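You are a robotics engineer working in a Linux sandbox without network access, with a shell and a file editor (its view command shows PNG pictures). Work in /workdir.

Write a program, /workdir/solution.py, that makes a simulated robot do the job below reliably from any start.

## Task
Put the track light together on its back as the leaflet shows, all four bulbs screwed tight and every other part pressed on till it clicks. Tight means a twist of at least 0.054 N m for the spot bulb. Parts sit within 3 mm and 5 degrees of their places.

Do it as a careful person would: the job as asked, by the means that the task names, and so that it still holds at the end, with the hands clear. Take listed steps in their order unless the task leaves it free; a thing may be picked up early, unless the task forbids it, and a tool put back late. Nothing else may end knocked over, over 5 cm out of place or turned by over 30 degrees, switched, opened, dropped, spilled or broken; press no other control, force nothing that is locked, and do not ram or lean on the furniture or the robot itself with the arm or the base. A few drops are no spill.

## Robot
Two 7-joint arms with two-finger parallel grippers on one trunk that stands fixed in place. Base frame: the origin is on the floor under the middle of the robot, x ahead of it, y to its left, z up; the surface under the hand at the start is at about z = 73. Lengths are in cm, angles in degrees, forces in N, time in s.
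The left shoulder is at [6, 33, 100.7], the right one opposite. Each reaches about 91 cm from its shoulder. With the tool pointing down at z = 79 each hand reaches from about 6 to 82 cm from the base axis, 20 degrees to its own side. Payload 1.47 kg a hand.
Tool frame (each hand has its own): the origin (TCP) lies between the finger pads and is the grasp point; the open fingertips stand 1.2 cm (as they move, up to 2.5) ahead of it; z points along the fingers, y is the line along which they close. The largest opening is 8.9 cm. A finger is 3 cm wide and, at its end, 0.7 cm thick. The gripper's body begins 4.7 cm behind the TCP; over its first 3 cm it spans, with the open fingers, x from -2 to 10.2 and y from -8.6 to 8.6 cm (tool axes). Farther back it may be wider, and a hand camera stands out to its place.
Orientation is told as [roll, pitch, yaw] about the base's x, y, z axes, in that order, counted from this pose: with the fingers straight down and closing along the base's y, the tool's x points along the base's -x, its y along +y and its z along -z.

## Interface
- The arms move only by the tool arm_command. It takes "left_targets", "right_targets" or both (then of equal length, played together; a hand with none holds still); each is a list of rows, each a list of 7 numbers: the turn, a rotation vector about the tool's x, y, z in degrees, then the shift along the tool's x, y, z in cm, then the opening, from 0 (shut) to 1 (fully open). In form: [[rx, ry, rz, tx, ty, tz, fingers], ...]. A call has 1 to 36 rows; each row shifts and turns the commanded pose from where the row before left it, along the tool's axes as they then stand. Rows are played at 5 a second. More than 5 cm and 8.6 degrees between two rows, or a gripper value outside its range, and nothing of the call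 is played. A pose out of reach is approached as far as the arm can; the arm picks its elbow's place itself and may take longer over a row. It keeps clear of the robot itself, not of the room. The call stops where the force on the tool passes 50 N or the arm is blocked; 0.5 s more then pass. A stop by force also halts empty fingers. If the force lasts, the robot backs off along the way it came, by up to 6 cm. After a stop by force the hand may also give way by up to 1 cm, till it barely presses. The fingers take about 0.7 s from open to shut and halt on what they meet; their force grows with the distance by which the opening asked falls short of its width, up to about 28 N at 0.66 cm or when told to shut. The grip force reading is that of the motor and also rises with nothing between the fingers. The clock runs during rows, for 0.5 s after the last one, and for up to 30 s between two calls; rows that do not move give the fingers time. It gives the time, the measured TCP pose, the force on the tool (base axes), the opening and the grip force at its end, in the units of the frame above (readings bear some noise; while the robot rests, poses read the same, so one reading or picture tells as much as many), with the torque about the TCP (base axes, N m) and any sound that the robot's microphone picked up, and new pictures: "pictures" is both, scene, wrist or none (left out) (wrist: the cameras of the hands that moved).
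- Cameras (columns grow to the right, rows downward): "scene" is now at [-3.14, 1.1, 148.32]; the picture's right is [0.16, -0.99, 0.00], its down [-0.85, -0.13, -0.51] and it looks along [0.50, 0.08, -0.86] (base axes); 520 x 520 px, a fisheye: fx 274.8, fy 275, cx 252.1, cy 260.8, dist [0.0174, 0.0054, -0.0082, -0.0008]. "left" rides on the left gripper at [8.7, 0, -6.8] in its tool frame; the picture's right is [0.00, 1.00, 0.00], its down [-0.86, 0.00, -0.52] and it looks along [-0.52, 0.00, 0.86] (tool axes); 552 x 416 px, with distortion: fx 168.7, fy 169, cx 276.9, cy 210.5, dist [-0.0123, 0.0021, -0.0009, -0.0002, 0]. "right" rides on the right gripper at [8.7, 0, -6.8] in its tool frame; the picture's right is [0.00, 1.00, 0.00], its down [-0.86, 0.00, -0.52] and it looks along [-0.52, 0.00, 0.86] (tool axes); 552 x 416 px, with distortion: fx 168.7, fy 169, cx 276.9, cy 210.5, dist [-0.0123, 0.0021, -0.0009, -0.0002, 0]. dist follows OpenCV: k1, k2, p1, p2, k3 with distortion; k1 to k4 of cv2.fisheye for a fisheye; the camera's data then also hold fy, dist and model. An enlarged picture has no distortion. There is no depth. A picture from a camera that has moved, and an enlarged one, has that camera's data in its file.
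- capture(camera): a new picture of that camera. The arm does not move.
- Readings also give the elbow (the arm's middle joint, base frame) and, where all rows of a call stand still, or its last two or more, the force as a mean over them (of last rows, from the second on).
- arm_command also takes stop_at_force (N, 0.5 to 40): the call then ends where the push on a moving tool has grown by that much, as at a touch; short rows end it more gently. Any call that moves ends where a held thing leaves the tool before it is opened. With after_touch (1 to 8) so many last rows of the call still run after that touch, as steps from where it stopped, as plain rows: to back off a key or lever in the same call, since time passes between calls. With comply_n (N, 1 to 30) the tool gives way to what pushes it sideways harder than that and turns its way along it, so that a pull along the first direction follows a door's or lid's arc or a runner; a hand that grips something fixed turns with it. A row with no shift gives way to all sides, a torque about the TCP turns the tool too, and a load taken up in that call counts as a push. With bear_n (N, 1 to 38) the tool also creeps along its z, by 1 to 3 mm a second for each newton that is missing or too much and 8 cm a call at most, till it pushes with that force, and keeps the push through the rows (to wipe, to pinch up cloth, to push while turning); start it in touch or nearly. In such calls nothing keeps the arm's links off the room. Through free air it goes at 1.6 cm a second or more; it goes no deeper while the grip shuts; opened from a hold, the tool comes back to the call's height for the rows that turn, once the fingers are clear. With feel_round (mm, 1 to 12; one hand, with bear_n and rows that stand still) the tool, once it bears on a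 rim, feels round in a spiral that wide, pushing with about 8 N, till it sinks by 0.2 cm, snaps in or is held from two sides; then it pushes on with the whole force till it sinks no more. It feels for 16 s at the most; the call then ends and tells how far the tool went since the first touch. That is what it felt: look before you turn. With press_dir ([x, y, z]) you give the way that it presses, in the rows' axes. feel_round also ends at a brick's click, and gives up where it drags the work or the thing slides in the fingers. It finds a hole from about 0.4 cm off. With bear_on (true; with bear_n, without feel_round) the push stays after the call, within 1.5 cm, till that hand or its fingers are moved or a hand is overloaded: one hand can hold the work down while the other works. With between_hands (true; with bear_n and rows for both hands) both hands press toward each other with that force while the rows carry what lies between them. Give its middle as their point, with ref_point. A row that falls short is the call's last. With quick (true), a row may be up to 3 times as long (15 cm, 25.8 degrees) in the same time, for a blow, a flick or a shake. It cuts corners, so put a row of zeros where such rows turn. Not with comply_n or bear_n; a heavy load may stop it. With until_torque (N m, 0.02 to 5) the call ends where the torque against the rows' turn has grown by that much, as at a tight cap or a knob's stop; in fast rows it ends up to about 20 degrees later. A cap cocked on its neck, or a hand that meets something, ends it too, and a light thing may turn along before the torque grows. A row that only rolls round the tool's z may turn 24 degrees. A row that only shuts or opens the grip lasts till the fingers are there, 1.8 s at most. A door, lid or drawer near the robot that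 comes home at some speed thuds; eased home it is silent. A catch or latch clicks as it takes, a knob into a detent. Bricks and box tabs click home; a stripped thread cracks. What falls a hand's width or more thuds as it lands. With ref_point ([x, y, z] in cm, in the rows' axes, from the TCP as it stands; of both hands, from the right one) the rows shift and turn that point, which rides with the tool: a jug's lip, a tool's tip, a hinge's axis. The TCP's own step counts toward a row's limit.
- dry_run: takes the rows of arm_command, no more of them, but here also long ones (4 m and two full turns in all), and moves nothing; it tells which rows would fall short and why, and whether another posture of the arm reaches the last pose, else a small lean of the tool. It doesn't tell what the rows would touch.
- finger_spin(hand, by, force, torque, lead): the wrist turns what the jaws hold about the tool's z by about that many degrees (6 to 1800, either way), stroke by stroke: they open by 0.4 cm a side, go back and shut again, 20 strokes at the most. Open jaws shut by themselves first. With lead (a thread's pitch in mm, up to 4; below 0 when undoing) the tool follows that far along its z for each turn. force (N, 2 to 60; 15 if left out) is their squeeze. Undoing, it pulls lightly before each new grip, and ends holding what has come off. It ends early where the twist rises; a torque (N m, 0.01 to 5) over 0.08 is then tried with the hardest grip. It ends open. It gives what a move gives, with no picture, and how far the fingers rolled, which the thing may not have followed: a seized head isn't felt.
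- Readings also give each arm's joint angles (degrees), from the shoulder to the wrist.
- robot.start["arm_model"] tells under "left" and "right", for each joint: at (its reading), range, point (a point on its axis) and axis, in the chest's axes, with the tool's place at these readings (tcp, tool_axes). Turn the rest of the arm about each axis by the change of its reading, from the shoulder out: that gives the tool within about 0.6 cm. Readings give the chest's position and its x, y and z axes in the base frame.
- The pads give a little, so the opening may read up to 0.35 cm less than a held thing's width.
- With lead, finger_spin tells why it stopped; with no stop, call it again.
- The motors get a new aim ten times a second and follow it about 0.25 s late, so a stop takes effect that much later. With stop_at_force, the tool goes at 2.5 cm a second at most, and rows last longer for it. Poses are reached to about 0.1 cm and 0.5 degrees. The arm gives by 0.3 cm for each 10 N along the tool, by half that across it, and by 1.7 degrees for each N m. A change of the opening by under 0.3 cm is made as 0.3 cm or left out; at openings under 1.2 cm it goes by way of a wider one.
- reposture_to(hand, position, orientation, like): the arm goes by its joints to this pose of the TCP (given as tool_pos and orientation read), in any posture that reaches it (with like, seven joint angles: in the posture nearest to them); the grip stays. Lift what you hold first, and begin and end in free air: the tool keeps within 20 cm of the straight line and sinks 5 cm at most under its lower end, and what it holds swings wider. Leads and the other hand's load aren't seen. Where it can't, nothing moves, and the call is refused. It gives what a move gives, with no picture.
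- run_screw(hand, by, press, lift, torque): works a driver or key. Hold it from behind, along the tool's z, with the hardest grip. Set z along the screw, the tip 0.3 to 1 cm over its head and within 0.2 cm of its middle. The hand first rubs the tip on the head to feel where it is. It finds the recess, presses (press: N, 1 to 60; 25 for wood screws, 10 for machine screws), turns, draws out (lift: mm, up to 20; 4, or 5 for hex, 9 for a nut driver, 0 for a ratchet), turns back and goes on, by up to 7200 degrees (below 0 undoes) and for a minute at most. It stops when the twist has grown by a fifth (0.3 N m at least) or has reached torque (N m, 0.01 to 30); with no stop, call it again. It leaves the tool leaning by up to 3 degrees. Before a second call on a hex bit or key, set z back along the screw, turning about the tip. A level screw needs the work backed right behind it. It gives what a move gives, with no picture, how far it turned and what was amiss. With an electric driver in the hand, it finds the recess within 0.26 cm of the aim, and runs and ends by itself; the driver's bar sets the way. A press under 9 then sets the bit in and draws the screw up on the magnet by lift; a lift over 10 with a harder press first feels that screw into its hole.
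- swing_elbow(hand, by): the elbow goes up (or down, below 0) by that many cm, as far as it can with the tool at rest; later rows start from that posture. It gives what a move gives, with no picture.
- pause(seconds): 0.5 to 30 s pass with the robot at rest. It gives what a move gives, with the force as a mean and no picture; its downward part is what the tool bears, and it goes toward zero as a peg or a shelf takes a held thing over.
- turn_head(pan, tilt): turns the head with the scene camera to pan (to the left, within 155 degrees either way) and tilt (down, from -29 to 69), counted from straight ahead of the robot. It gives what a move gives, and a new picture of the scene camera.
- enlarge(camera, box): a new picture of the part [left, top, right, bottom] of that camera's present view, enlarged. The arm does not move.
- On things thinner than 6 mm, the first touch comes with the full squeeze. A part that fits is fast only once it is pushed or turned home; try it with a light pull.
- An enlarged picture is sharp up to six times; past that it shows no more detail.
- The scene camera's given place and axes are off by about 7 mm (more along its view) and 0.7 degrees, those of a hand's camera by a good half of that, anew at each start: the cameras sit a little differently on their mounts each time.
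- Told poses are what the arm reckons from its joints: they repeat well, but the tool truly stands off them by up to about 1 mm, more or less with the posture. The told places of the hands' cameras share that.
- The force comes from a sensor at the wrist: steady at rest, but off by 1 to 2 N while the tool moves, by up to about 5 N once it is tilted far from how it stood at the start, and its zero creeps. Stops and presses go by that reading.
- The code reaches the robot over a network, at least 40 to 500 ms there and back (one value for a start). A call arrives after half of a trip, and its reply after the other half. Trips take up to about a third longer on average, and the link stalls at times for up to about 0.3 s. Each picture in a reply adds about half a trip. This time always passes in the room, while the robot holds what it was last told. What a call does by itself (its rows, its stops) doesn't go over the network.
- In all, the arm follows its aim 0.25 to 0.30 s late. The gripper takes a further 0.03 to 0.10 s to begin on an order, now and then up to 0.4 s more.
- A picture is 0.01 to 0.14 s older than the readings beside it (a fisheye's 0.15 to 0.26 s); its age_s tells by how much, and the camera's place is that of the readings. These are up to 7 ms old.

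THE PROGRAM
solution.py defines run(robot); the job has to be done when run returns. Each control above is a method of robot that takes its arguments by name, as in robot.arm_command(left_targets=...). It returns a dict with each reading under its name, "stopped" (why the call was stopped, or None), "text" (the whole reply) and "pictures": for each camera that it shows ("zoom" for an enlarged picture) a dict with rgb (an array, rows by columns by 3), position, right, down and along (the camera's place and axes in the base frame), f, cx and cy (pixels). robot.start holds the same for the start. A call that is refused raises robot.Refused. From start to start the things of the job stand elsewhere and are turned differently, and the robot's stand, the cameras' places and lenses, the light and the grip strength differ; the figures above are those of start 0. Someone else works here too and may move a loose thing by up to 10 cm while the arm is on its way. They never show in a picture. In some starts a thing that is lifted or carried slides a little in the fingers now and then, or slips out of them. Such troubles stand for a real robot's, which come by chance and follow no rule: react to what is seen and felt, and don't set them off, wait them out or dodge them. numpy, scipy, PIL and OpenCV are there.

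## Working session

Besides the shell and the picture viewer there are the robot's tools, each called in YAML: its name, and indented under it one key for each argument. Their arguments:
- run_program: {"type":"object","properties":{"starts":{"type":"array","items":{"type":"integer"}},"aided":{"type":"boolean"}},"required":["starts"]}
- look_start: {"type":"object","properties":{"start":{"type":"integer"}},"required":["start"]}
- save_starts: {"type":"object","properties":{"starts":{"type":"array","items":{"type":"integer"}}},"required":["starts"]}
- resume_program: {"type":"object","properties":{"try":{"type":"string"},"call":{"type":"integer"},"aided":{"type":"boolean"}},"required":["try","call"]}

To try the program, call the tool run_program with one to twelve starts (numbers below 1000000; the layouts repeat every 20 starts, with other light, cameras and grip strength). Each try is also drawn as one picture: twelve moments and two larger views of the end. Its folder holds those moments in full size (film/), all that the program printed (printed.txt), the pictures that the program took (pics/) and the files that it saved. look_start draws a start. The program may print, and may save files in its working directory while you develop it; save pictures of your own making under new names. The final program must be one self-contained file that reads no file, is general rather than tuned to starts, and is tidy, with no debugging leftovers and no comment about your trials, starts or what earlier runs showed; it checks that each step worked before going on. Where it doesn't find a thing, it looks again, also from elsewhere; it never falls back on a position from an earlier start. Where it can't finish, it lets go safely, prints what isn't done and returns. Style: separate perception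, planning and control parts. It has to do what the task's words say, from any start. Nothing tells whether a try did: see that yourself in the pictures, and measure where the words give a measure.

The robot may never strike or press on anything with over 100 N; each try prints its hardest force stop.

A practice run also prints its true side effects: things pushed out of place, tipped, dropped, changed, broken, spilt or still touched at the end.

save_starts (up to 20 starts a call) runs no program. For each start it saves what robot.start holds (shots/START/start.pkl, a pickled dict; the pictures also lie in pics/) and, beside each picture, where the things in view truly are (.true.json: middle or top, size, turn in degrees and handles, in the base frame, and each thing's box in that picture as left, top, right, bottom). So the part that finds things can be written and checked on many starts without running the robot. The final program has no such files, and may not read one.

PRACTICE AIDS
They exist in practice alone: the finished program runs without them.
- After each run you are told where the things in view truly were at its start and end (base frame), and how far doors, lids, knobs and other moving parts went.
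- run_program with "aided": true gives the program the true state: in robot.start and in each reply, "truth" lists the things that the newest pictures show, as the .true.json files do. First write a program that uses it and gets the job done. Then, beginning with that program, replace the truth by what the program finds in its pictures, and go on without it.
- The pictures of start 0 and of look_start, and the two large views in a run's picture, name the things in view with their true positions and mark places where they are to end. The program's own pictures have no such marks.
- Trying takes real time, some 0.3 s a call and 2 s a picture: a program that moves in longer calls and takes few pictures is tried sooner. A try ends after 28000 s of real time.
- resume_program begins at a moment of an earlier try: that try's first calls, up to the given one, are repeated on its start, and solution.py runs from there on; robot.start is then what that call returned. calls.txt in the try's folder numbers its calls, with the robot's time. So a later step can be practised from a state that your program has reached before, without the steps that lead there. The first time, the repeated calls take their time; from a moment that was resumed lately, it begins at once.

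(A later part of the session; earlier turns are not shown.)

```bash
cd /workdir && cat src/a_geometry.py src/b_catalogue.py
```

```text
"""Assembles the track light: end stops, connector, cover, adapters, holders, bulbs and shades.

The file has five parts: geometry, the catalogue of parts, perception, planning and control, and
the job that ties them together.  Lengths are in cm, angles in degrees, forces in N.  A pose is a
4 x 4 matrix in the robot's base frame unless its name says otherwise.
"""
from contextlib import suppress
from dataclasses import dataclass, field, replace
from itertools import product

import cv2
import numpy as np
from scipy.optimize import least_squares
from scipy.spatial import KDTree
from scipy.spatial.transform import Rotation

# ==================================================================================================
# Geometry
# ==================================================================================================

UP = np.array([0.0, 0.0, 1.0])


def shift(x=0.0, y=0.0, z=0.0):
    pose = np.eye(4)
    pose[:3, 3] = x, y, z
    return pose


def turn(x=0.0, y=0.0, z=0.0):
    """The rotation by this rotation vector."""
    pose = np.eye(4)
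    pose[:3, :3] = Rotation.from_rotvec([x, y, z], degrees=True).as_matrix()
    return pose


def upright(x, y, z, yaw=0.0):
    return shift(x, y, z) @ turn(z=yaw)


def inverse(pose):
    return np.linalg.inv(pose)


def carry(pose, points):
    """The points, given in the pose's frame, in its parent's frame."""
    return np.asarray(points) @ pose[:3, :3].T + pose[:3, 3]


def rotation_vector(pose):
    return Rotation.from_matrix(pose[:3, :3]).as_rotvec(degrees=True)


def yaw_of(pose):
    return np.degrees(np.arctan2(-pose[0, 1], pose[1, 1]))


def roll_pitch_yaw(pose):
    yaw = np.degrees(np.arctan2(pose[1, 0], pose[0, 0]))
    rest = turn(z=-yaw) @ pose
    return np.r_[np.degrees(np.arctan2(-rest[[1, 2], [2, 0]], rest[[1, 0], [1, 0]])), yaw]


def tilt_of(pose):
    return np.degrees(np.arccos(np.clip(pose[2, 2], -1, 1)))


def stands(pose):
    return tilt_of(pose) < 6


def wrap(angle, period=360.0):
    return (angle + period / 2) % period - period / 2


def unit(vectors):
    return vectors / np.maximum(np.linalg.norm(vectors, axis=-1, keepdims=True), 1e-9)


def gap(a, b):
    """The level distance between two poses."""
    return float(np.linalg.norm(a[:2, 3] - b[:2, 3]))


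def edge_samples(points, tangents, normal_a, normal_b):
    """Rows of 12 numbers: a point of an edge, its tangent and the normals of its two faces."""
    return np.hstack([np.broadcast_to(v, points.shape)
                      for v in (points, tangents, normal_a, normal_b)])


class Block:
    """A box that reaches from z0 to z1, bevelled round its end at z1."""

    def __init__(self, length, width, z0, z1, bevel=0.0, x=0.0, y=0.0, spacing=0.2):
        self.middle = np.array([x, y, (z0 + z1) / 2])
        self.half = np.abs([length, width, z1 - z0]) / 2
        up = np.sign(z1 - z0) * UP
        sides = np.array([[1, 0, 0], [0, 1, 0], [-1, 0, 0], [0, -1, 0]])
        self.faces = np.vstack([UP, -UP, sides, sides + up])
        self.extents = np.abs(self.faces) @ self.half - bevel * (np.arange(10) >= 6)
        rows = []

        def add(start, end, normal_a, normal_b):
            count = int(np.linalg.norm(end - start) / spacing) + 3
            rows.append(edge_samples(self.middle + np.linspace(start, end, count)[1:-1],
                                     unit(end - start), normal_a, normal_b))

        foot, shoulder = -self.half[2] * up, (self.half[2] - bevel) * up
        for out in sides:
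            along = np.cross(UP, out)
            left, right = (out - along) * self.half, (out + along) * self.half
            slope = unit(out + up) if bevel else up
            add(left + foot, right + foot, -up, out)
            add(right + foot, right + shoulder, out, along)
            add(left + shoulder, right + shoulder, out, slope)
            if bevel:
                add(left - foot - bevel * (out - along), right - foot - bevel * (out + along),
                    slope, up)
        self.edges = np.vstack(rows)

    def stops(self, points, rays):
        """Which of the rays from the points run into the solid."""
        room = self.extents - 0.01 - (points - self.middle) @ self.faces.T
        rate = rays @ self.faces.T
        crossing = room / np.where(np.abs(rate) < 1e-9, 1e-9, rate)
        enter = np.where(rate < -1e-9, crossing, 0).max(axis=1)
        return np.maximum(enter, 0) < np.where(rate >= -1e-9, crossing, np.inf).min(axis=1)

    def flanks(self, eye):
        return np.zeros((0, 6))


class Lathe:
    """A round body; its (radius, z) profile runs from the bottom outward, up and inward again.

    `seams` are the (radius, z) where its colour changes, with the radius below 0 on the inside.
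    """
    GRAIN = 0.01

    def __init__(self, profile, seams=(), spacing=0.2):
        self.profile = np.array(profile, float)
        self.spacing = spacing
        steps = np.roll(self.profile, -1, axis=0) - self.profile
        self.normals = unit(np.c_[steps[:, 1], -steps[:, 0]])
        rows = []
        for (radius, z), before, after in zip(self.profile, np.roll(self.normals, 1, axis=0),
                                              self.normals):
            if radius > 0 and before[0] * after[1] - before[1] * after[0] > 0.2:
                out, tangent = self.ring(radius, spacing)
                rows.append(edge_samples(radius * out + z * UP, tangent,
                                         before[0] * out + before[1] * UP,
                                         after[0] * out + after[1] * UP))
        for radius, z in seams:
            out, tangent = self.ring(abs(radius), spacing)
            rows.append(edge_samples(abs(radius) * out + z * UP, tangent, np.sign(radius) * out,
                                     0 * UP))
        self.edges = np.vstack(rows)
        cells = np.round(self.profile / self.GRAIN).astype(np.int32) + 2
        section = np.zeros(cells.max(axis=0)[::-1] + 3, np.uint8)
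        cv2.fillPoly(section, [cells], 1)
        section[:, :2] = section[:, 2:3]
        self.section = cv2.erode(section, np.ones((3, 3), np.uint8)).astype(bool)

    @staticmethod
    def ring(radius, spacing):
        """The outward and the tangent directions at even steps round a circle."""
        angles = np.linspace(0, 2 * np.pi, max(12, int(2 * np.pi * radius / spacing)), False)
        out = np.c_[np.cos(angles), np.sin(angles), 0 * angles]
        return out, np.cross(UP, out)

    def stops(self, points, rays):
        """Which of the rays from the points run into the solid."""
        radius, height = self.profile.max(axis=0)
        nearest = ((height / 2 * UP - points) * rays).sum(axis=1, keepdims=True)
        size = np.hypot(radius, height / 2)
        steps = np.linspace(np.maximum(nearest - size, 0.08), np.maximum(nearest + size, 0.1), 32)
        x, y, z = np.moveaxis(points + steps * rays, -1, 0)
        rows, columns = self.section.shape
        row = np.clip(z / self.GRAIN + 2.5, 0, rows - 1).astype(int)
        column = np.clip(np.hypot(x, y) / self.GRAIN + 2.5, 0, columns - 1).astype(int)
        return self.section[row, column].any(axis=0)

    def flanks(self, eye):
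        """Points and tangents of the lines along which the sides turn away from the eye."""
        rows = [np.zeros((0, 6))]
        distance, bearing = np.hypot(eye[0], eye[1]), np.arctan2(eye[1], eye[0])
        for a, b, normal in zip(self.profile, self.profile[1:], self.normals):
            length = np.linalg.norm(b - a)
            if normal[0] < 0.3 or length < 0.5:
                continue
            cosine = (a[0] - normal[1] / normal[0] * (eye[2] - a[1])) / max(distance, 1e-6)
            if abs(cosine) < 0.95:
                line = np.linspace(a, b, int(length / self.spacing) + 2)[1:-1]
                for angle in bearing + np.array([-1, 1]) * np.arccos(cosine):
                    lift = np.array([[np.cos(angle), np.sin(angle), 0], UP])
                    rows.append(np.c_[line @ lift, np.tile(unit(b - a) @ lift, (len(line), 1))])
        return np.vstack(rows)


class Shape:
    """Solids and flat round marks (x, y, z, radius), with the origin under their middle."""
    CREASE_WEIGHT = 0.2

    def __init__(self, solids, marks=()):
        self.solids = solids
        rows = [solid.edges for solid in solids]
        for x, y, z, radius in marks:   # their short normal leaves them out of glancing views
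            out, tangent = Lathe.ring(radius, 0.15)
            rows.append(edge_samples(radius * out + [x, y, z], tangent, UP / 20, 0 * UP))
        self.edges = np.vstack(rows)

    def hides(self, points, eye):
        """Which of the points the shape hides from the eye."""
        rays = unit(eye - points)
        return np.any([solid.stops(points, rays) for solid in self.solids], axis=0)

    def outline(self, eye, wanted=None):
        """Points, tangents and weights of the edges seen from the eye; creases count for less."""
        sight = unit(eye - self.edges[:, :3])
        front_a = (self.edges[:, 6:9] * sight).sum(axis=1) > 0.02
        front_b = (self.edges[:, 9:] * sight).sum(axis=1) > 0.02
        weights = np.where(front_a & front_b, self.CREASE_WEIGHT, 1.0)
        flanks = np.vstack([solid.flanks(eye) for solid in self.solids])
        rows = np.vstack([np.c_[self.edges[:, :6], weights][front_a | front_b],
                          np.c_[flanks, np.ones(len(flanks))]])
        if wanted:
            rows = rows[wanted(rows[:, :3])]
        rows = rows[~self.hides(rows[:, :3], eye)]
        return rows[:, :3], rows[:, 3:6], rows[:, 6]


# ==================================================================================================
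# Catalogue: the parts' shapes, and where on the track they belong
# ==================================================================================================

@dataclass(frozen=True, eq=False)
class Kind:
    """A sort of part.  Its frame lies under its middle as it stands, with x along the track."""
    name: str
    shape: Shape
    size: tuple                 # length, width and height
    face: float                 # height of the face by which it is known from above
    period: float               # turn after which it looks the same; 0 if any does
    tips: float = 0.0           # height of the fingertips when it is held
    foot: tuple = ()            # length, width and height by which a second hand can hold it
    places: tuple = ()          # its places along the track
    rise: float = 0.0           # height of its foot over the track's, once home
    entry: float = 0.0          # how far above home it meets the part that takes it
    catch: float = 0.92         # it is in once it is less than this above home
    push: float = 25.0          # force with which it is put on while held
    press_span: float = 1.4     # opening with which the fingertips press on its face

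    @property
    def round(self):
        return self.period < 180

    @property
    def middle(self):
        return self.size[2] / 2 * UP

    @property
    def radius(self):
        return self.size[1] / 2 if self.round else np.hypot(*self.size[:2]) / 2


def track_shape():
    solids = [Block(60.9, 1.8, 0.8, 1.4), Block(11.4, 11.4, 0, 0.8, 0.15, spacing=0.3)]
    for side in (-1, 1):
        solids += [Block(61, 0.95, 0.8, 2.8, 0.15, y=side * 1.275, spacing=0.3),
                   Block(2, 6, 0, 0.8, 0.15, x=side * 25.85)]
        solids += [Block(end - start, 1.6, 1.4, 2.8, 0.15, x=side * (start + end) / 2, spacing=0.15)
                   for start, end in ((1.5, 10), (14, 20.5), (24.5, 27.9), (29.5, 30.5))]
    return Shape(solids)


LAMP_PLACES = (-22.5, 22.5, -12.0, 12.0)

TRACK = Kind("track", track_shape(), (61, 3.5, 2.8), 2.8, 180)
STOP = Kind(
    "end stop", Shape([Block(2.6, 3.5, 1.4, 2.8, 0.2), Block(1.54, 1.54, 1.5, 0, 0.2)]),
    (2.6, 3.5, 2.8), 2.8, 180,
    tips=1.55, foot=(1.54, 1.54, 1.15), places=(-28.7, 28.7), rise=1.4, entry=1.4)
CONNECTOR = Kind(
    "power connector", Shape([Block(4.4, 3.2, 1.4, 2.7, 0.2), Block(2.94, 1.54, 1.5, 0, 0.2)],
                             [(x, 0, 2.75, 0.3) for x in (-1.2, 0, 1.2)]),
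    (4.4, 3.2, 2.75), 2.72, 180,
    tips=1.5, foot=(2.94, 1.54, 1.15), places=(0.0,), rise=1.4, entry=1.4)
COVER = Kind(
    "cover", Shape([Block(8.5, 5.6, 3.8, 4.2, 0.3)]
                   + [Block(8.5, 1.0, 0, 3.85, y=y) for y in (-2.3, 2.3)]),
    (8.5, 5.6, 4.2), 4.0, 180,
    tips=2.2, foot=(8.5, 5.6, 1.8), places=(0.0,), rise=0.8, entry=3.3)
ADAPTER = Kind(
    "adapter", Shape([Block(5.6, 3.2, 1.4, 3.4, 0.2), Block(3.94, 1.54, 1.5, 0, 0.2),
                      Lathe([(0, 3.3), (0.6, 3.3), (0.6, 6), (1, 6), (1, 6.6), (0.5, 6.6),
                             (0.5, 7.8), (0.34, 8), (0, 8)], spacing=0.12)]),
    (5.6, 3.2, 8.0), 3.3, 180,
    tips=1.7, foot=(3.94, 1.54, 1.2), places=LAMP_PLACES, rise=1.4, entry=1.4, press_span=2.3)
HOLDER = Kind(
    "holder", Shape([Lathe([(0, 0), (2, 0), (2.8, 1.17), (2.8, 3.8), (2.3, 3.8), (2.3, 4.8),
                            (1.54, 4.8), (1.34, 4.6), (1.34, 2.4), (0, 2.4)])]),
    (5.6, 5.6, 4.8), 4.8, 0,
    tips=1.8, foot=(5.6, 5.6, 2.3), places=LAMP_PLACES, rise=8.0, entry=1.4, press_span=3.0)
BULB = Kind(
    "bulb", Shape([Lathe([(0, 0), (0.5, 0), (1.28, 0.6), (1.28, 2.97), (2.3, 5.3), (2.3, 6.97),
                          (2.05, 7.1), (0, 7.1)], [(1.29, 2.25), (1.29, 2.97)])],
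                  [(0, 0, 7.1, 0.41)] + [(1.06 * np.cos(a), 1.06 * np.sin(a), 7.1, 0.41)
                                         for a in np.radians(range(0, 360, 60))]),
    (4.6, 4.6, 7.1), 7.1, 60,
    tips=5.2, foot=(2.6, 2.6, 2.3), places=LAMP_PLACES, rise=10.15, entry=2.65, catch=1.0, push=4)
SHADE = Kind(
    "shade", Shape([Lathe([(2.5, 0), (2.9, 0), (2.9, 5.7), (2.8, 5.8), (2.5, 5.8)],
                          [(2.9, 5.38), (-2.5, 1.4)])]),
    (5.8, 5.8, 5.8), 5.8, 0,
    tips=3.2, foot=(5.8, 5.8, 2.7), places=LAMP_PLACES, rise=11.8, entry=5.45, push=8,
    press_span=4.6)

LEAFLET_ORDER = (STOP, CONNECTOR, COVER, ADAPTER, HOLDER, BULB, SHADE)
GOES_ON = {STOP: TRACK, CONNECTOR: TRACK, COVER: CONNECTOR, ADAPTER: TRACK,
           HOLDER: ADAPTER, BULB: HOLDER, SHADE: BULB}
```

```bash
cd /workdir && cat src/c_view.py src/d_detect.py
```

```text
# ==================================================================================================
# Perception
# ==================================================================================================

GOOD_MATCH = 0.65       # share of an outline that leaves no doubt
NEAR_MATCH = 0.5        # share below which a fit from close by is rejected
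FAR_MATCH = 0.35        # and one from afar
TILE = 7.0              # side of a square within which a part looks about the same


def told_place(picture):
    pose = shift(*picture["position"])
    pose[:3, :3] = Rotation.from_matrix(
        np.c_[picture["right"], picture["down"], picture["along"]]).as_matrix()
    return pose


def project(lens, camera, points):
    """The pixels of the points, for a picture's lens at the camera pose."""
    local = carry(inverse(camera), points)
    x, y = np.moveaxis(np.clip(local[..., :2] / np.maximum(local[..., 2:], 1e-3), -3, 3), -1, 0)
    k1, k2, p1, p2, k3 = lens.get("dist", np.zeros(5))
    r = x * x + y * y
    radial = 1 + r * (k1 + r * (k2 + r * k3))
    u = x * radial + 2 * p1 * x * y + p2 * (r + 2 * x * x)
    v = y * radial + 2 * p2 * x * y + p1 * (r + 2 * y * y)
    return np.stack([lens["cx"] + lens["f"] * u, lens["cy"] + lens.get("fy", lens["f"]) * v], -1)


def sample(image, pixels):
    return cv2.remap(image, pixels.astype(np.float32), None, cv2.INTER_LINEAR,
                     borderMode=cv2.BORDER_REPLICATE)


def slopes_of(image):
    """The image's slopes along its columns' and its rows' numbers."""
    return [cv2.Sobel(image, -1, *order, scale=1 / 8) for order in ((1, 0), (0, 1))]


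class View:
    """A hand camera's picture.

    `mount` is how the camera truly sits against its told place.  `blockers` are pairs of a shape
    and its pose that may hide what is looked for.
    """

    def __init__(self, picture, mount, blockers=()):
        self.picture = picture
        self.told = told_place(picture)
        self.pose = self.told @ mount
        self.blockers = list(blockers)
        self.image = cv2.GaussianBlur(picture["rgb"].astype(np.float32), (0, 0), 0.7)
        self.slopes = slopes_of(self.image)
        self.unexplained = np.ones(self.image.shape[:2], np.float32)

    def explain(self, shape, pose):
        """Leaves a known thing out of the search for others."""
        for solid in shape.solids:
            hull = cv2.convexHull(self.project(carry(pose, solid.edges[:, :3])).astype(np.int32))
            cv2.fillConvexPoly(self.unexplained, hull, 0)
            cv2.polylines(self.unexplained, [hull], True, 0, 7)

    def project(self, points):
        return project(self.picture, self.pose, points)

    def frames(self, pixels):
        rows, columns = self.image.shape[:2]
        return ((pixels >= 3) & (pixels < [columns - 3, rows - 3])).all(axis=-1)

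    def sees(self, points):
        seen = self.frames(self.project(points))
        for shape, pose in self.blockers:
            back = inverse(pose)
            seen[seen] = ~shape.hides(carry(back, points[seen]), carry(back, self.pose[:3, 3]))
        return seen

    def outline(self, shape, pose):
        eye = carry(inverse(pose), self.pose[:3, 3])
        return shape.outline(eye, lambda points: self.sees(carry(pose, points)))

    def nearest_edges(self, points, tangents, reach):
        """Looks across each modelled edge, by `reach` cm, for the edge in the picture.

        Gives the offsets in cm, how clear each find is (0 to 1), the direction in which each
        offset is counted, and the pixels to a cm.
        """
        pixels = self.project(points)
        change = np.stack([self.project(points + 0.01 * axis) - pixels for axis in np.eye(3)], -1)
        along = unit(np.einsum("nij,nj->ni", change, tangents))
        across = along[:, ::-1] * [1, -1]
        gain = np.einsum("ni,nij->nj", across, change) / 0.01
        scale = np.maximum(np.linalg.norm(gain, axis=1), 1e-3)
        span = np.maximum(reach * scale, 1.5)
        steps = np.linspace(-1, 1, 2 * int(np.clip(1.5 * np.median(span), 4, 30)) + 1)
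        probes = pixels[:, None] + (span[:, None] * steps)[..., None] * across[:, None]
        slope = np.stack([sum(sample(s, probes + k * along[:, None]) for k in (-1.5, 0, 1.5))
                          for s in self.slopes], -1) / 3
        strength = np.linalg.norm(np.einsum("nsci,ni->nsc", slope, across), axis=-1)
        aslant = np.linalg.norm(np.einsum("nsci,ni->nsc", slope, along), axis=-1)
        before, middle, after = strength[:, :-2], strength[:, 1:-1], strength[:, 2:]
        peaks = (middle > before) & (middle >= after) & (aslant[:, 1:-1] < 0.45 * middle)
        clear = peaks * middle ** 2 / (middle ** 2 + 4.0 ** 2)
        best = np.argmax(clear * middle ** 0.25 * np.exp(-2 * steps[1:-1] ** 2), axis=1)
        pick = np.arange(len(points)), best
        bend = np.minimum(before[pick] - 2 * middle[pick] + after[pick], -1e-6)
        between = np.clip((before[pick] - after[pick]) / (2 * bend), -0.5, 0.5)
        offsets = (steps[1:-1][best] + between * (steps[1] - steps[0])) * span / scale
        return offsets, clear[pick], gain / scale[:, None], scale


@dataclass
class Fit:
    pose: np.ndarray
    match: float        # the share of the outline that is found in the pictures


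def fit_shape(shape, guess, views, slack, pivot=(0, 0, 0), start=np.zeros(6), reach=0.3):
    """Moves the shape from the guess till its outline lies on the edges in the views.

    Moves are six numbers: shifts along and turns about the shape's axes through the pivot.  `slack`
    is the size of move to expect, `start` the move from which the search sets out.
    """
    def moved(move):
        return guess @ shift(*pivot) @ shift(*move[:3]) @ turn(*move[3:]) @ inverse(shift(*pivot))

    stiffness = np.maximum(slack, 1e-4) ** -2.0
    move, match = np.array(start, float), 0.0
    for reach in np.r_[np.geomspace(reach, 0.07, 4), 0.07]:
        pose, found = moved(move), []
        for view in views:
            points, tangents, weight = view.outline(shape, pose)
            if len(points):
                offset, clear, way, scale = view.nearest_edges(
                    carry(pose, points), tangents @ pose[:3, :3].T, reach)
                way = way @ pose[:3, :3]
                found.append(np.c_[way, np.radians(np.cross(points - pivot, way)),
                                   offset, weight, clear, 1 / scale])
        if sum(map(len, found)) < 20:
            return Fit(guess, 0.0)
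        found = np.vstack(found)
        rows, (offsets, weights, clear, pixel) = found[:, :6], found[:, 6:].T
        step = np.zeros(6)
        for _ in range(6):
            misses = (offsets - rows @ step) / np.maximum(0.35 * reach, 0.7 * pixel)
            trust = weights * clear / (1 + misses ** 2) ** 2 / 0.08 ** 2
            step = np.linalg.solve(rows.T * trust @ rows + np.diag(stiffness),
                                   rows.T * trust @ offsets - move * stiffness)
        move += step
        misses = (offsets - rows @ step) / np.maximum(0.025, 0.7 * pixel)
        match = (weights * clear) @ np.exp(-misses ** 2 / 2) / weights.sum()
    return Fit(moved(move), float(match - 0.003 * stiffness @ move ** 2))


def discounted(fit, shape, views):
    """The fit, counted only for the share of the shape that is within a picture's frame."""
    points = carry(fit.pose, shape.edges[:, :3])
    return Fit(fit.pose, fit.match * max(view.frames(view.project(points)).mean() for view in views))


def confirms(fit, guess):
    """Whether a close fit is to be trusted; a faint one is, where it agrees with the guess."""
    agrees = np.linalg.norm(fit.pose[:3, 3] - guess[:3, 3]) < 0.2
    return fit.match > (FAR_MATCH if agrees else NEAR_MATCH)


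def best_of(fits):
    return max(fits, key=lambda fit: fit.match)


def first_good(fits, enough=GOOD_MATCH):
    """The first fit that matches well enough, or else the best."""
    best = None
    for fit in fits:
        if best is None or fit.match > best.match:
            best = fit
        if best.match > enough:
            break
    return best


class Plane:
    """The views laid flat onto a level plane, where the edges that lie at its height coincide."""

    def __init__(self, views, z, middle, half, grain):
        self.z, self.grain = z, grain
        self.xs, self.ys = (np.arange(m - h, m + h, grain) for m, h in zip(middle, half))
        grid = np.stack(np.meshgrid(self.xs, self.ys, [z], indexing="ij"), -1)[:, :, 0]
        total, count = 0, 0
        for view in views:
            pixels = view.project(grid)
            dy, dx = slopes_of(sample(view.image, pixels))
            xx, xy, yy = ((a * b).sum(axis=-1) for a, b in ((dx, dx), (dx, dy), (dy, dy)))
            seen = view.frames(pixels) * sample(view.unexplained, pixels)
            total += np.array([xx - yy, 2 * xy]) * seen / (xx + yy + 5.0 ** 2)
            count += seen
        self.directions = (total / np.maximum(count, 1)).astype(np.float32)

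    def cast(self, eye, points):
        """Where the eye sees the points on the plane."""
        return eye + (points - eye) * (self.z - eye[2]) / (points[:, 2:] - eye[2])

    def agreement(self, points, tangents, weights=1.0):
        """How well a drawing's lines lie on the edges, with its middle at each cell."""
        cells = np.round(points[:, :2] / self.grain).astype(int)
        half = np.abs(cells).max(axis=0)
        angles = 2 * np.arctan2(tangents[:, 1], tangents[:, 0])
        shares = weights / np.broadcast_to(weights, angles.shape).sum()
        score = 0
        for channel, wave in zip(self.directions, (np.cos, np.sin)):
            kernel = np.zeros(2 * half + 1, np.float32)
            np.add.at(kernel, tuple((cells + half).T), -wave(angles) * shares)
            score += cv2.filter2D(channel, -1, kernel, borderType=cv2.BORDER_CONSTANT)
        return score

    def best_places(self, points, tangents, yaws, count, apart):
        """The best (x, y, yaw) for a drawing: a few rivals in each of `count` regions."""
        best = np.full(self.directions.shape[1:], -1, np.float32)
        best_yaw = np.zeros_like(best)
        for yaw in yaws:
            score = self.agreement(carry(turn(z=yaw), points), carry(turn(z=yaw), tangents))
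            best_yaw[score > best] = yaw
            best = np.maximum(best, score)
        x, y = np.meshgrid(self.xs, self.ys, indexing="ij")
        regions = []
        for _ in range(count):
            cell = np.unravel_index(np.argmax(best), best.shape)
            distance = np.hypot(x - x[cell], y - y[cell])
            near, rivals = np.where(distance < apart, best, -1), []
            for _ in range(4):
                cell = np.unravel_index(np.argmax(near), near.shape)
                rivals.append((x[cell], y[cell], best_yaw[cell]))
                near[np.hypot(x - x[cell], y - y[cell]) < max(0.55, 2 * self.grain)] = -1
            regions.append(rivals)
            best[distance < apart] = -1
        return regions


def find_upright(kind, views, z, middle, half, count=1, z_slack=0.15):
    """The likeliest upright parts of the kind with their foot at about z in an area, best first."""
    grain = 0.3 if kind is TRACK else np.clip(max(half) / 80, 0.06, 0.14)
    points, tangents, _ = kind.shape.outline(300 * UP, lambda p: abs(p[:, 2] - kind.face) < 0.3)
    level = np.abs(tangents[:, 2]) < 0.1
    stride, border = (0.8, 0) if kind is TRACK else (0.4, kind.radius)
    yaws = np.arange(0, max(kind.period, 1), np.degrees(stride / kind.radius))
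    plane = Plane(views, z + kind.face, middle, np.add(half, border), grain)
    slack = [0.4, 0.4, z_slack, 0, 0, 5 if kind.period else 0]

    def fit_at(x, y, yaw):
        fit = fit_shape(kind.shape, upright(x, y, z, yaw), views, slack, reach=3 * grain)
        return fit if kind is TRACK else discounted(fit, kind.shape, views)

    regions = plane.best_places(points[level], tangents[level], yaws, count,
                                max(kind.size[1] / 2, 2))
    return sorted((first_good(fit_at(*rival) for rival in rivals) for rivals in regions),
                  key=lambda fit: -fit.match)


def resting_poses(kind):
    """The ways in which a part may lie on the plane z = 0, each as a list of its turns about z."""
    tilts = [(turn(), max(kind.period, 1)), (turn(y=180), 1 if kind.round else 180)]
    for tilt in 25, 55, 80, 90:
        tilts += [(turn(y=tilt), 360)] + [(turn(x=tilt), 360)] * (not kind.round)
    for tilt, period in tilts:
        pose = tilt @ shift(*-kind.middle)
        pose[2, 3] -= carry(pose, kind.shape.edges[:, :3])[:, 2].min()
        yield [turn(z=yaw) @ pose for yaw in np.arange(0, period, np.degrees(0.9 / max(kind.size)))]


def guesses_near(kind, views, point):
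    """Pairs of a score and a pose for a part that stands or lies within a tile round the point."""
    half = np.full(2, TILE / 2 + np.linalg.norm(kind.size) / 2 + 1)
    for poses in resting_poses(kind):
        z = point[2] + carry(poses[0], kind.middle)[2]
        planes = [Plane([view], z, point, half, 0.2) for view in views]
        x, y = np.meshgrid(planes[0].xs, planes[0].ys, indexing="ij")
        within = np.maximum(abs(x - point[0]), abs(y - point[1])) < TILE / 2 + 0.2
        guesses = []
        for pose in poses:
            placed, score = shift(*point) @ pose, 0
            for view, plane in zip(views, planes):
                eye = view.pose[:3, 3]
                points, tangents, weights = kind.shape.outline(carry(inverse(placed), eye))
                start, end = (plane.cast(eye, carry(placed, points + step * tangents))
                              for step in (0, 0.01))
                score += plane.agreement(start - point, end - start, weights)[within]
            best = np.argmax(score)
            guesses.append((score[best], shift(x[within][best], y[within][best], point[2]) @ pose))
        yield from sorted(guesses, key=lambda guess: -guess[0])[:3]


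def find_anyhow(kind, views, point, tiles):
    """Fits of a part that stands or lies in any way, on tiles x tiles round a point; best first."""
    steps = TILE * (np.arange(tiles) - (tiles - 1) / 2)
    guesses = [guess for x, y in product(steps, steps)
               for guess in guesses_near(kind, views, point + [x, y, 0])]
    fits = [discounted(refine_freely(kind, pose, *views), kind.shape, views)
            for _, pose in sorted(guesses, key=lambda guess: -guess[0])[:30]]
    return sorted(fits, key=lambda fit: -fit.match)


def refine_freely(kind, guess, *views):
    """Fits a part that may be a few millimetres and degrees off in every way."""
    slack = [0.4, 0.4, 0.4, 8, 8, 8 if kind.period else 0]
    rolls = (0, 20, 40) if kind is BULB else (0,)
    return best_of(fit_shape(kind.shape, guess @ turn(z=roll), views, slack, kind.middle, reach=reach)
                   for roll, reach in product(rolls, (0.25, 0.6)))


def refine_standing(kind, guess, view, pivot=None, tilt=0.0, z_slack=0.15):
    """Fits a part that is known to within a few millimetres, or failing that a centimetre."""
    pivot = kind.face * UP if pivot is None else pivot
    yaw = 0.5 if kind is TRACK else 4 if kind.period else 0

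    def fits(spread, starts):
        return [fit_shape(kind.shape, guess, [view], [spread, spread, z_slack, tilt, tilt, yaw],
                          pivot, (x, y, 0, 0, 0, 0)) for x, y in starts]

    fit = best_of(fits(0.3, [(0, 0)] + list(product((-0.15, 0.15), repeat=2))))
    if fit.match < GOOD_MATCH:
        fit = best_of([fit] + fits(1.0, product(np.linspace(-0.9, 0.9, 5), repeat=2)))
    return fit


def find_again(kind, guess, view):
    """Fits a loose part where it was seen before; one that stands may be a little way off."""
    if not stands(guess):
        return refine_freely(kind, guess, view)
    found = find_upright(kind, [view], guess[2, 3], guess[:2, 3], (2, 2))[0]
    return best_of([found] + [refine_standing(kind, pose, view) for pose in (guess, found.pose)])


def find_in_depth(kind, view, z, middle, half):
    """The likeliest upright part in an area, where its height is known to a few cm only."""
    guess = find_upright(kind, [view], z, middle, half, z_slack=1.2)[0].pose
    ray = carry(guess, kind.face * UP) - view.pose[:3, 3]
    fits = [fit_shape(kind.shape, shift(*share * ray) @ guess, [view], [1, 1, 1, 0, 0, 5],
                      kind.face * UP) for share in np.linspace(-0.16, 0.16, 9)]
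    return discounted(best_of(fits), kind.shape, [view])


def refine_held(kind, guess, view):
    """Fits a part between the pads, where it can only slide and pitch."""
    pivot, yaw = (kind.tips + 1) * UP, 10 if kind is BULB else 1 if kind.period else 0
    fit = best_of(fit_shape(kind.shape, guess, [view], [0.07, 0.15, 0.4, 0.7, 1.5, yaw], pivot,
                            (0, 0, z, 0, 0, 0), 0.2) for z in (0.2, 0, -0.2, -0.4))
    if fit.match < GOOD_MATCH:
        fit = best_of([fit] + [
            fit_shape(kind.shape, guess, [view], [1.0, 0.2, 1.5, 1.5, 12, yaw], pivot,
                      (x, 0, z, 0, pitch, 0), 0.4)
            for x, z, pitch in product((-0.5, 0, 0.5), (0, -0.5, -1.0, -1.5), (-12, 0, 12))])
    return fit


def solve_mount(sightings):
    """How a camera truly sits, from one fixed point as seen from several told places.

    Each sighting is the told place and the point in the camera's frame.  Gives the mount, the
    point's place and the largest miss, of which only a sixth counts along a line of sight.
    """
    def mount_of(values):
        return shift(*values[:3]) @ turn(*values[3:6])

    def misses(values):
        across, along = [], []
        for told, seen in sightings:
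            miss = carry(inverse(told @ mount_of(values)), values[6:]) - seen
            along.append(miss @ unit(seen))
            across.append(miss - along[-1] * unit(seen))
        return np.array(across), np.array(along)

    def residuals(values):
        across, along = misses(values)
        return np.r_[across.ravel() / 0.015, along / 0.1, values[:6] / 0.7]

    values = least_squares(residuals, np.r_[np.zeros(6), carry(*sightings[0])]).x
    across, along = misses(values)
    return mount_of(values), values[6:], max(np.abs(across).max(), np.abs(along).max() / 6)
```

```bash
cd /workdir && cat src/e_planning.py
```

```text
# ==================================================================================================
# Planning
# ==================================================================================================

TABLE = 73.0                                # the table's height, roughly
DOWN = np.diag([-1.0, 1.0, -1.0, 1.0])      # the tool's axes with the fingers straight down
FULL_OPENING = 8.89
PALM = 4.7                                  # from the TCP back to the gripper's body
PLAY = 1.6                                  # by how much the open fingers are wider than a part
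MEETING = np.array([46.0, 0.0, 103.0])      # where one hand passes a part to the other
LEANING = 12.0                              # the tilt that the wrist alone can take out of a part
HEAD, FOOT = 1, -1                          # the two ends of a part


def tips_ahead(opening):
    """How far the fingertips stand ahead of the TCP; they swing out as the fingers shut."""
    return np.sqrt(5.5 ** 2 - (3.55 - (FULL_OPENING - opening) / 2) ** 2) - 3.0


def gripper_shape(opening):
    tips = tips_ahead(opening)
    return Shape([Block(4.2, 12, -9, -PALM, spacing=9)]
                 + [Block(3, 1.4, -PALM, tips, y=side * (opening / 2 + 0.72), spacing=9)
                    for side in (-1, 1)])


def pointing_down(x, y, z, yaw):
    return upright(x, y, z, yaw) @ DOWN


def at_height(pose, z):
    return shift(z=z - pose[2, 3]) @ pose


def reach_left(side, point):
    """By how many cm the arm on that side (1 left, -1 right) could reach past a point below it."""
    flange = point + 24.7 * UP - [6, 33 * side, 100.7]
    return 64.8 - np.hypot(flange[2], np.linalg.norm(flange[:2]) - 7.6)


@dataclass(eq=False)
class Part:
    kind: Kind
    pose: np.ndarray
    place: float = None         # where along the track it is fast, once it is

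    @property
    def middle(self):
        return carry(self.pose, self.kind.middle)

    @property
    def points(self):
        return carry(self.pose, self.kind.shape.edges[:, :3])

    @property
    def top(self):
        return self.points[:, 2].max()

    @property
    def bottom(self):
        return self.points[:, 2].min()

    def distance(self, points):
        """How far the points lie outside of its footprint."""
        local = carry(turn(z=-yaw_of(self.pose)), points - self.middle)[..., :2]
        if self.kind.round or not stands(self.pose):
            radius = self.kind.radius if stands(self.pose) else 0.55 * max(self.kind.size)
            return np.linalg.norm(local, axis=-1) - radius
        out = np.abs(local) - np.array(self.kind.size[:2]) / 2
        return np.linalg.norm(np.maximum(out, 0), axis=-1) + np.minimum(out.max(axis=-1), 0)


@dataclass
class Scene:
    """What is known of the work."""
    mat: float                  # the height of what the work lies on
    track: Part = None
    parts: list = field(default_factory=list)
    laid_out: list = field(default_factory=list)    # all things as first seen, stands and all

    def things(self, but=None):
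        return [thing for thing in [self.track] + self.parts if thing not in (None, but)]

    def loose(self, kind):
        return [part for part in self.parts if part.kind is kind and part.place is None]

    def fitted(self, kind, place):
        if kind is TRACK:
            return self.track
        return next((p for p in self.parts if p.kind is kind and p.place == place), None)

    def open_places(self, kind):
        return [place for place in kind.places if not self.fitted(kind, place)]

    def missing(self, kind):
        return len(kind.places) - sum(part.kind is kind for part in self.parts)

    def extent(self, border):
        """The lowest and highest (x, y) of the things as they were laid out, widened."""
        middles = np.array([thing.middle[:2] for thing in self.laid_out])
        return middles.min(axis=0) - border, middles.max(axis=0) + border

    def taken(self, part, room):
        """Whether something else is known to come that near to the part's middle."""
        return any(thing.distance(part.middle) < room and thing.top > part.middle[2] - 0.5
                   for thing in self.things(part))

    def covers(self, point, border):
        low, high = self.extent(border)
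        return all(low < point[:2]) and all(point[:2] < high)

    def plausible(self, part):
        """Whether a part can be there: near the work, and not inside of the mat or another thing."""
        sunk = self.covers(part.middle, 2) and part.bottom < self.mat - 0.5
        return self.covers(part.middle, 18) and not sunk and not self.taken(part, -0.3)

    def blockers(self, point, but=None):
        return [(thing.kind.shape, thing.pose) for thing in self.parts
                if thing is not but and thing.distance(point) < 8]

    def move_track(self, pose):
        """Takes the track to lie at the pose, with all that is fast on it."""
        old = self.track.pose
        turned = wrap(yaw_of(pose) - yaw_of(old), 180)
        change = upright(*pose[:3, 3], yaw_of(old) + turned) @ inverse(old)
        for thing in [self.track] + [part for part in self.parts if part.place is not None]:
            thing.pose = change @ thing.pose

    def home(self, kind, place):
        """The pose of a part that is home at the place, going by the part that takes it."""
        base = self.fitted(GOES_ON[kind], place)
        x, y, z = carry(base.pose, [place if base is self.track else 0, 0, 0])
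        return upright(x, y, z + kind.rise - base.kind.rise, yaw_of(self.track.pose))

    def fallen(self, part):
        """The pose of a part that has dropped straight down, if it has stayed on its foot."""
        homes = [self.home(part.kind, place) for place in self.open_places(part.kind)]
        z = max([self.mat] + [home[2, 3] + 0.5 for home in homes if gap(home, part.pose) < 0.5])
        return upright(*part.middle[:2], z, yaw_of(part.pose))

    def travel_height(self, start, end, below, but=None):
        """The TCP's height for going from start to end, with fingers or load `below` under it."""
        line = np.linspace(start[:3, 3], end[:3, 3], 40)
        height = self.mat + 4.5 + below
        for thing in self.things(but):
            may_be_shifted = thing.place is None and thing is not self.track
            distance = thing.distance(line).min() - 10 * may_be_shifted
            if distance < 6:
                height = max(height, thing.top + 1.5 + below)
            elif distance < 13:
                height = max(height, thing.top + 1.5 - PALM)
        return height


# Grips

@dataclass
class Grip:
    tool: np.ndarray
    width: float        # of what comes between the pads
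    opening: float      # with which the fingers get there


def working_yaws(side, yaw):
    """The tool yaws that close the same way and suit the wrist; camera toward the middle first."""
    off = wrap(side * yaw - 90, 180)
    return [side * (90 + extra) for extra in (off, off + 180) if -65 <= extra <= 150]


def room_for(scene, part, grip):
    """How far the open gripper stays from all other things."""
    outside, tips = grip.opening / 2 + 0.9, tips_ahead(grip.opening)
    fingers = [(x, side * (outside + flare), tips - up)
               for x, side in product((-1.5, 0, 1.5), (-1, 1))
               for up, flare in ((0, -0.8), (0, 0), (2, 0.6), (4, 1.8))]
    body = list(product((-2, 2), (-7, -3, 3, 7), [-PALM])) + list(product((6, 10), (-3, 3), [-PALM]))
    points = carry(grip.tool, fingers + body)
    return min((np.maximum(thing.distance(points), points[:, 2] - thing.top).min()
                for thing in scene.things(part) if thing.distance(part.middle) < 14), default=14)


def roomiest(scene, part, choices):
    """Of pairs of a tool pose and a width, the first grip with room enough, or else the best."""
    best, most = None, -np.inf
    for play, (tool, width) in product((PLAY, 1.1, 0.7), choices):
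        grip = Grip(tool, width, min(width + play, FULL_OPENING))
        room = room_for(scene, part, grip)
        if room > most:
            best, most = grip, room
        if most > 0.3:
            break
    return best


def plan_grip(scene, side, part):
    """The grip with which a standing part is taken to be put on."""
    kind, (x, y, z), width = part.kind, part.pose[:3, 3], part.kind.size[1]
    along = yaw_of(scene.track.pose if kind.round else part.pose)
    turns = (0, -20, 20, -40, 40, -60, 60, 90) if kind.round else (0,)
    return roomiest(scene, part, [(pointing_down(x, y, z + kind.tips + tips_ahead(width), yaw), width)
                                  for extra in turns
                                  for yaw in working_yaws(side, along + side * extra)])


def end_limit(kind, end):
    """The height on a part that fingers at that end keep to, so that two hands can hold it."""
    return kind.foot[2] if end == FOOT else max(kind.tips, kind.foot[2] + 0.4)


def end_width(kind, end, across):
    """The width of a part's end in that direction of its frame."""
    return (kind.foot if end == FOOT else kind.size)[int(abs(across[1]) > abs(across[0]))]


def upper_end(part):
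    return HEAD if tilt_of(part.pose) < 105 else FOOT


def plan_pick(scene, side, part):
    """A grip from above on a part that lies in any way: on its upper end, where there is room."""
    kind, end, axes = part.kind, upper_end(part), part.pose[:3, :3]
    outward = end * axes[:, 2]
    lean = np.degrees(np.arccos(np.clip(outward[2], -1, 1)))
    if not kind.round:
        level = min(np.abs(axes[2, :2])) + 0.15
        closings = [axis for axis in axes.T[1::-1] if abs(axis[2]) < level]
        closings = closings[:1] if (kind, end) == (COVER, FOOT) else closings   # its ends are open
    elif lean > LEANING:
        closings = [np.cross(UP, outward)]
    else:
        closings = [turn(z=yaw)[:3, 0] for yaw in range(0, 180, 30)]
    choices = []
    for back, across in product((0, 1.2, 2.4) if lean > LEANING else (0,), closings):
        aside = unit(np.cross(across, UP))
        aside *= np.sign(aside @ outward) or 1
        # The fingers' inner corner goes as deep as gives the pads the most to hold.
        deeper = np.cos(np.radians(lean)) * aside - np.sin(np.radians(lean)) * UP
        corner = (carry(part.pose, end_limit(kind, end) * UP)
                  + np.interp(lean, (0, 50, 90), (-1.5, 0.4, 0.8)) * deeper)
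        x, y, z = corner + (1.5 - back) * aside
        width = end_width(kind, end, across @ axes)
        z = max(z, part.bottom + 0.35) + tips_ahead(width)
        choices += [(pointing_down(x, y, z, yaw), width)
                    for yaw in working_yaws(side, np.degrees(np.arctan2(-across[0], across[1])))]
    return roomiest(scene, part, choices)


def squeezed(part, tool):
    """The part's pose in the tool's frame once the pads have centred and squared it."""
    held = inverse(tool) @ part.pose
    across = unit(held[1, :3] * [1, 1, 0])
    across = held[:3, :3] @ (across if part.kind.round else unit(np.round(across)))
    x, _, z = middle = carry(held, part.kind.middle)
    return shift(x, 0, z) @ turn(*np.degrees(np.cross(across, [0, 1, 0]))) @ shift(*-middle) @ held


def overhang(kind, held):
    """How far a held part reaches ahead of the TCP."""
    return carry(held, kind.shape.edges[:, :3])[:, 2].max()


def plan_setting(side, kind, held, home):
    """The tool pose that brings a held part to its home, with the wrist in a good position."""
    turned = yaw_of(DOWN @ held)        # of the part against the tool
    yaw = working_yaws(side, yaw_of(home) - (0 if kind.round else turned))[0]
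    return upright(*home[:3, 3], yaw + turned) @ inverse(held)


# Passing a part from hand to hand

def plan_passes(part, tool):
    """The ends by which the hands take over a picked part in turn, till one has it by its head."""
    end = upper_end(part)
    tips = carry(inverse(part.pose) @ tool, [(x, 0, tips_ahead(4)) for x in (-1.5, 1.5)])
    other_end_is_free = min(end * (tips[:, 2] - end_limit(part.kind, end))) > -0.7
    if tilt_of(part.pose) < LEANING or not other_end_is_free:
        return ()
    return (FOOT, HEAD) if end == HEAD else (HEAD,)


def plan_offer(side, kind, held, end):
    """The tool pose that holds out that end of a part, level and toward the other arm."""
    tools = []
    for sign in 1, -1:
        tools.append(shift(*MEETING))
        tools[-1][:3, :3] = Rotation.align_vectors(
            [(0, -side, 0), (sign, 0, 0)], [end * held[:3, 2], (0, 1, 0)])[0].as_matrix()
    tool = min(tools, key=lambda tool: tool[2, 2] + 0.2 * tool[2, 0])
    return tool @ shift(*-carry(held, kind.foot[2] * UP))


def plan_taking_over(part, giver, end):
    """The grip on that end of a part that is held out; the camera points away from the giver."""
    kind, axes = part.kind, part.pose[:3, :3]
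    across = unit(giver[:3, 1] @ axes * [1, 1, 0])
    if not kind.round:
        across = np.round(across) if end == FOOT else np.array([0, 1, 0])
    width = end_width(kind, end, across)
    yaw = np.degrees(np.arctan2(-across[0], across[1]))
    z = end_limit(kind, end) + end * tips_ahead(width)
    # The cover's ends are open, so there the fingers go for its lower leg.
    y = -2.3 * np.sign(axes[2, 1]) if kind is COVER and across[0] else 0
    tools = [part.pose @ upright(0, y, z, yaw + extra) @ (DOWN if end == HEAD else np.eye(4))
             for extra in (0, 180)]
    tool = max(tools, key=lambda tool: tool[0, 0] - tool[2, 0])
    return Grip(tool, width, min(width + PLAY, FULL_OPENING))


# Setting a part down

def plan_putting_down(side, kind, held, spot):
    """The tool pose that brings a held part to rest on the spot, on its foot if it is held so."""
    if tilt_of(DOWN @ held) < LEANING:
        return plan_setting(side, kind, held, spot)
    tool = pointing_down(*spot[:3, 3], working_yaws(side, yaw_of(spot))[0])
    return tool @ shift(*-carry(held, kind.middle)[:2], -overhang(kind, held))


def plan_putting_aside(scene, side, part, held):
    """The tool pose that sets a held part down where there is room, best in reach of both arms."""
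    scene = replace(scene, parts=[other for other in scene.parts if other is not part])
    kind, width = part.kind, end_width(part.kind, HEAD, held[1, :3])
    card_stands = [thing for thing in scene.laid_out if thing.kind in (ADAPTER, BULB)]
    clutter = KDTree(np.vstack([thing.points[:, :2] for thing in scene.things() + card_stands]))
    spots = sorted(product(*map(np.arange, *scene.extent(0)), [scene.mat]),
                   key=lambda spot: -clutter.query(spot[:2])[0])
    options = []
    for sides in [side], [1, -1]:
        reached = [spot for spot in spots if all(reach_left(s, spot + 10 * UP) > 2 for s in sides)]
        for spot, extra in product(reached[:60], (0, 90)):
            tool = plan_putting_down(side, kind, held, upright(*spot, yaw_of(scene.track.pose) + extra))
            there = Part(kind, tool @ held)
            grips = Grip(tool, width, width + PLAY), plan_grip(scene, side, there)
            room = min(clutter.query(there.points[:, :2])[0].min(),
                       *(room_for(scene, there, grip) for grip in grips))
            options.append((min(room, 1 + 0.1 * room) + 0.8 * len(sides), tool))
    return max(options, key=lambda option: option[0])[1]


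# What to do next, and where to look

def spare_reach(side, kind, pose):
    return reach_left(side, pose[:3, 3] + (kind.tips + 6) * UP)


def plan_next(scene, kind, last_side):
    """The (side, part, place) to do next: outer places first, short ways, few changes of arm."""
    options = []
    for side, part in product((1, -1), scene.loose(kind)):
        if not stands(part.pose) or room_for(scene, part, plan_grip(scene, side, part)) < -0.1:
            continue
        for place in scene.open_places(kind):
            home = scene.home(kind, place)
            spare = min(spare_reach(side, kind, pose) for pose in (part.pose, home))
            way = gap(part.pose, home)
            cost = (way - 2 * abs(place) - 0.5 * side * home[1, 3] - min(spare, 8)
                    + 60 * (side != last_side) + 100 * (side * home[1, 3] < -6)
                    - 300 * (way < 1))          # one that sits there already comes first
            if spare > 0:
                options.append((cost, side, part, place))
    return min(options, key=lambda option: option[0])[1:] if options else None


def plan_place(scene, side, kind, held):
    """A place that a part can be taken to as it is held, if there is one."""
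    square = tilt_of(DOWN @ held) < LEANING and (kind.round or abs(held[1, 1]) > 0.9)
    spares = {place: spare_reach(side, kind, scene.home(kind, place))
              for place in scene.open_places(kind)}
    return max(spares, key=spares.get) if square and max(spares.values()) > 0 else None


def side_for(point, last_side):
    """The arm that is to work at the point."""
    if last_side * point[1] > -6 and reach_left(last_side, point + 8 * UP) > 0:
        return last_side
    return 1 if point[1] > 0 else -1


def parking_pose(side):
    return pointing_down(43, 30 * side, 105, 90 * side)


def survey_poses(side, attempt):
    """Tool poses that see one arm's half of the work; each attempt looks from elsewhere."""
    x, z = ((57, 102), (50, 104), (62, 100))[attempt]
    return [pointing_down(x, y * side, z, 90 * side) for y in (18 - 3 * attempt, 36 - 2 * attempt)]


def stereo_poses(side, point, height):
    """Two tool poses, side by side and within reach, whose camera looks down on the point."""
    point = point + [0, 4 * side, height]
    while reach_left(side, point + [5, 0, 0]) < 0.5 and point[0] > 40:
        point = point + [-1, 0.3 * side, 0]
    return [pointing_down(*point + [x, 0, 0], 90 * side) for x in (-5, 5)]


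def search_spots(scene, near):
    """The middles of squares to look through: round a point first, then all over the work."""
    low, high = scene.extent(-2)
    xs, ys = (np.linspace(a, b, int((b - a) / (3 * TILE)) + 2) for a, b in zip(low, high))
    spots = sorted(product(xs, ys), key=lambda spot: np.linalg.norm(spot - near[:2]))
    return [np.array([*spot, z]) for spot, z in product([near[:2]] + spots, (scene.mat, TABLE))
            if z > TABLE or not scene.covers(np.array(spot), -1.5 * TILE)]


def calibration_offsets(side):
    """Tool poses, counted from a point, that see it from far and near, turned about each axis."""
    return [pointing_down(0, 0, 0, side * (90 + yaw)) @ turn(roll, pitch) @ inverse(shift(*seen_at))
            for yaw, roll, pitch, seen_at in ((0, 0, 0, (3, 0, 19)), (0, 0, 0, (7, 0, 8)),
                                              (0, 20, 0, (2, 0, 10)), (70, 0, 0, (2, 0, 8)),
                                              (0, -20, 0, (2, 0, 10)), (-50, 0, 0, (2, 0, 8)),
                                              (0, 0, 20, (2, 0, 10)), (0, 0, -20, (2, 0, 10)))]
```

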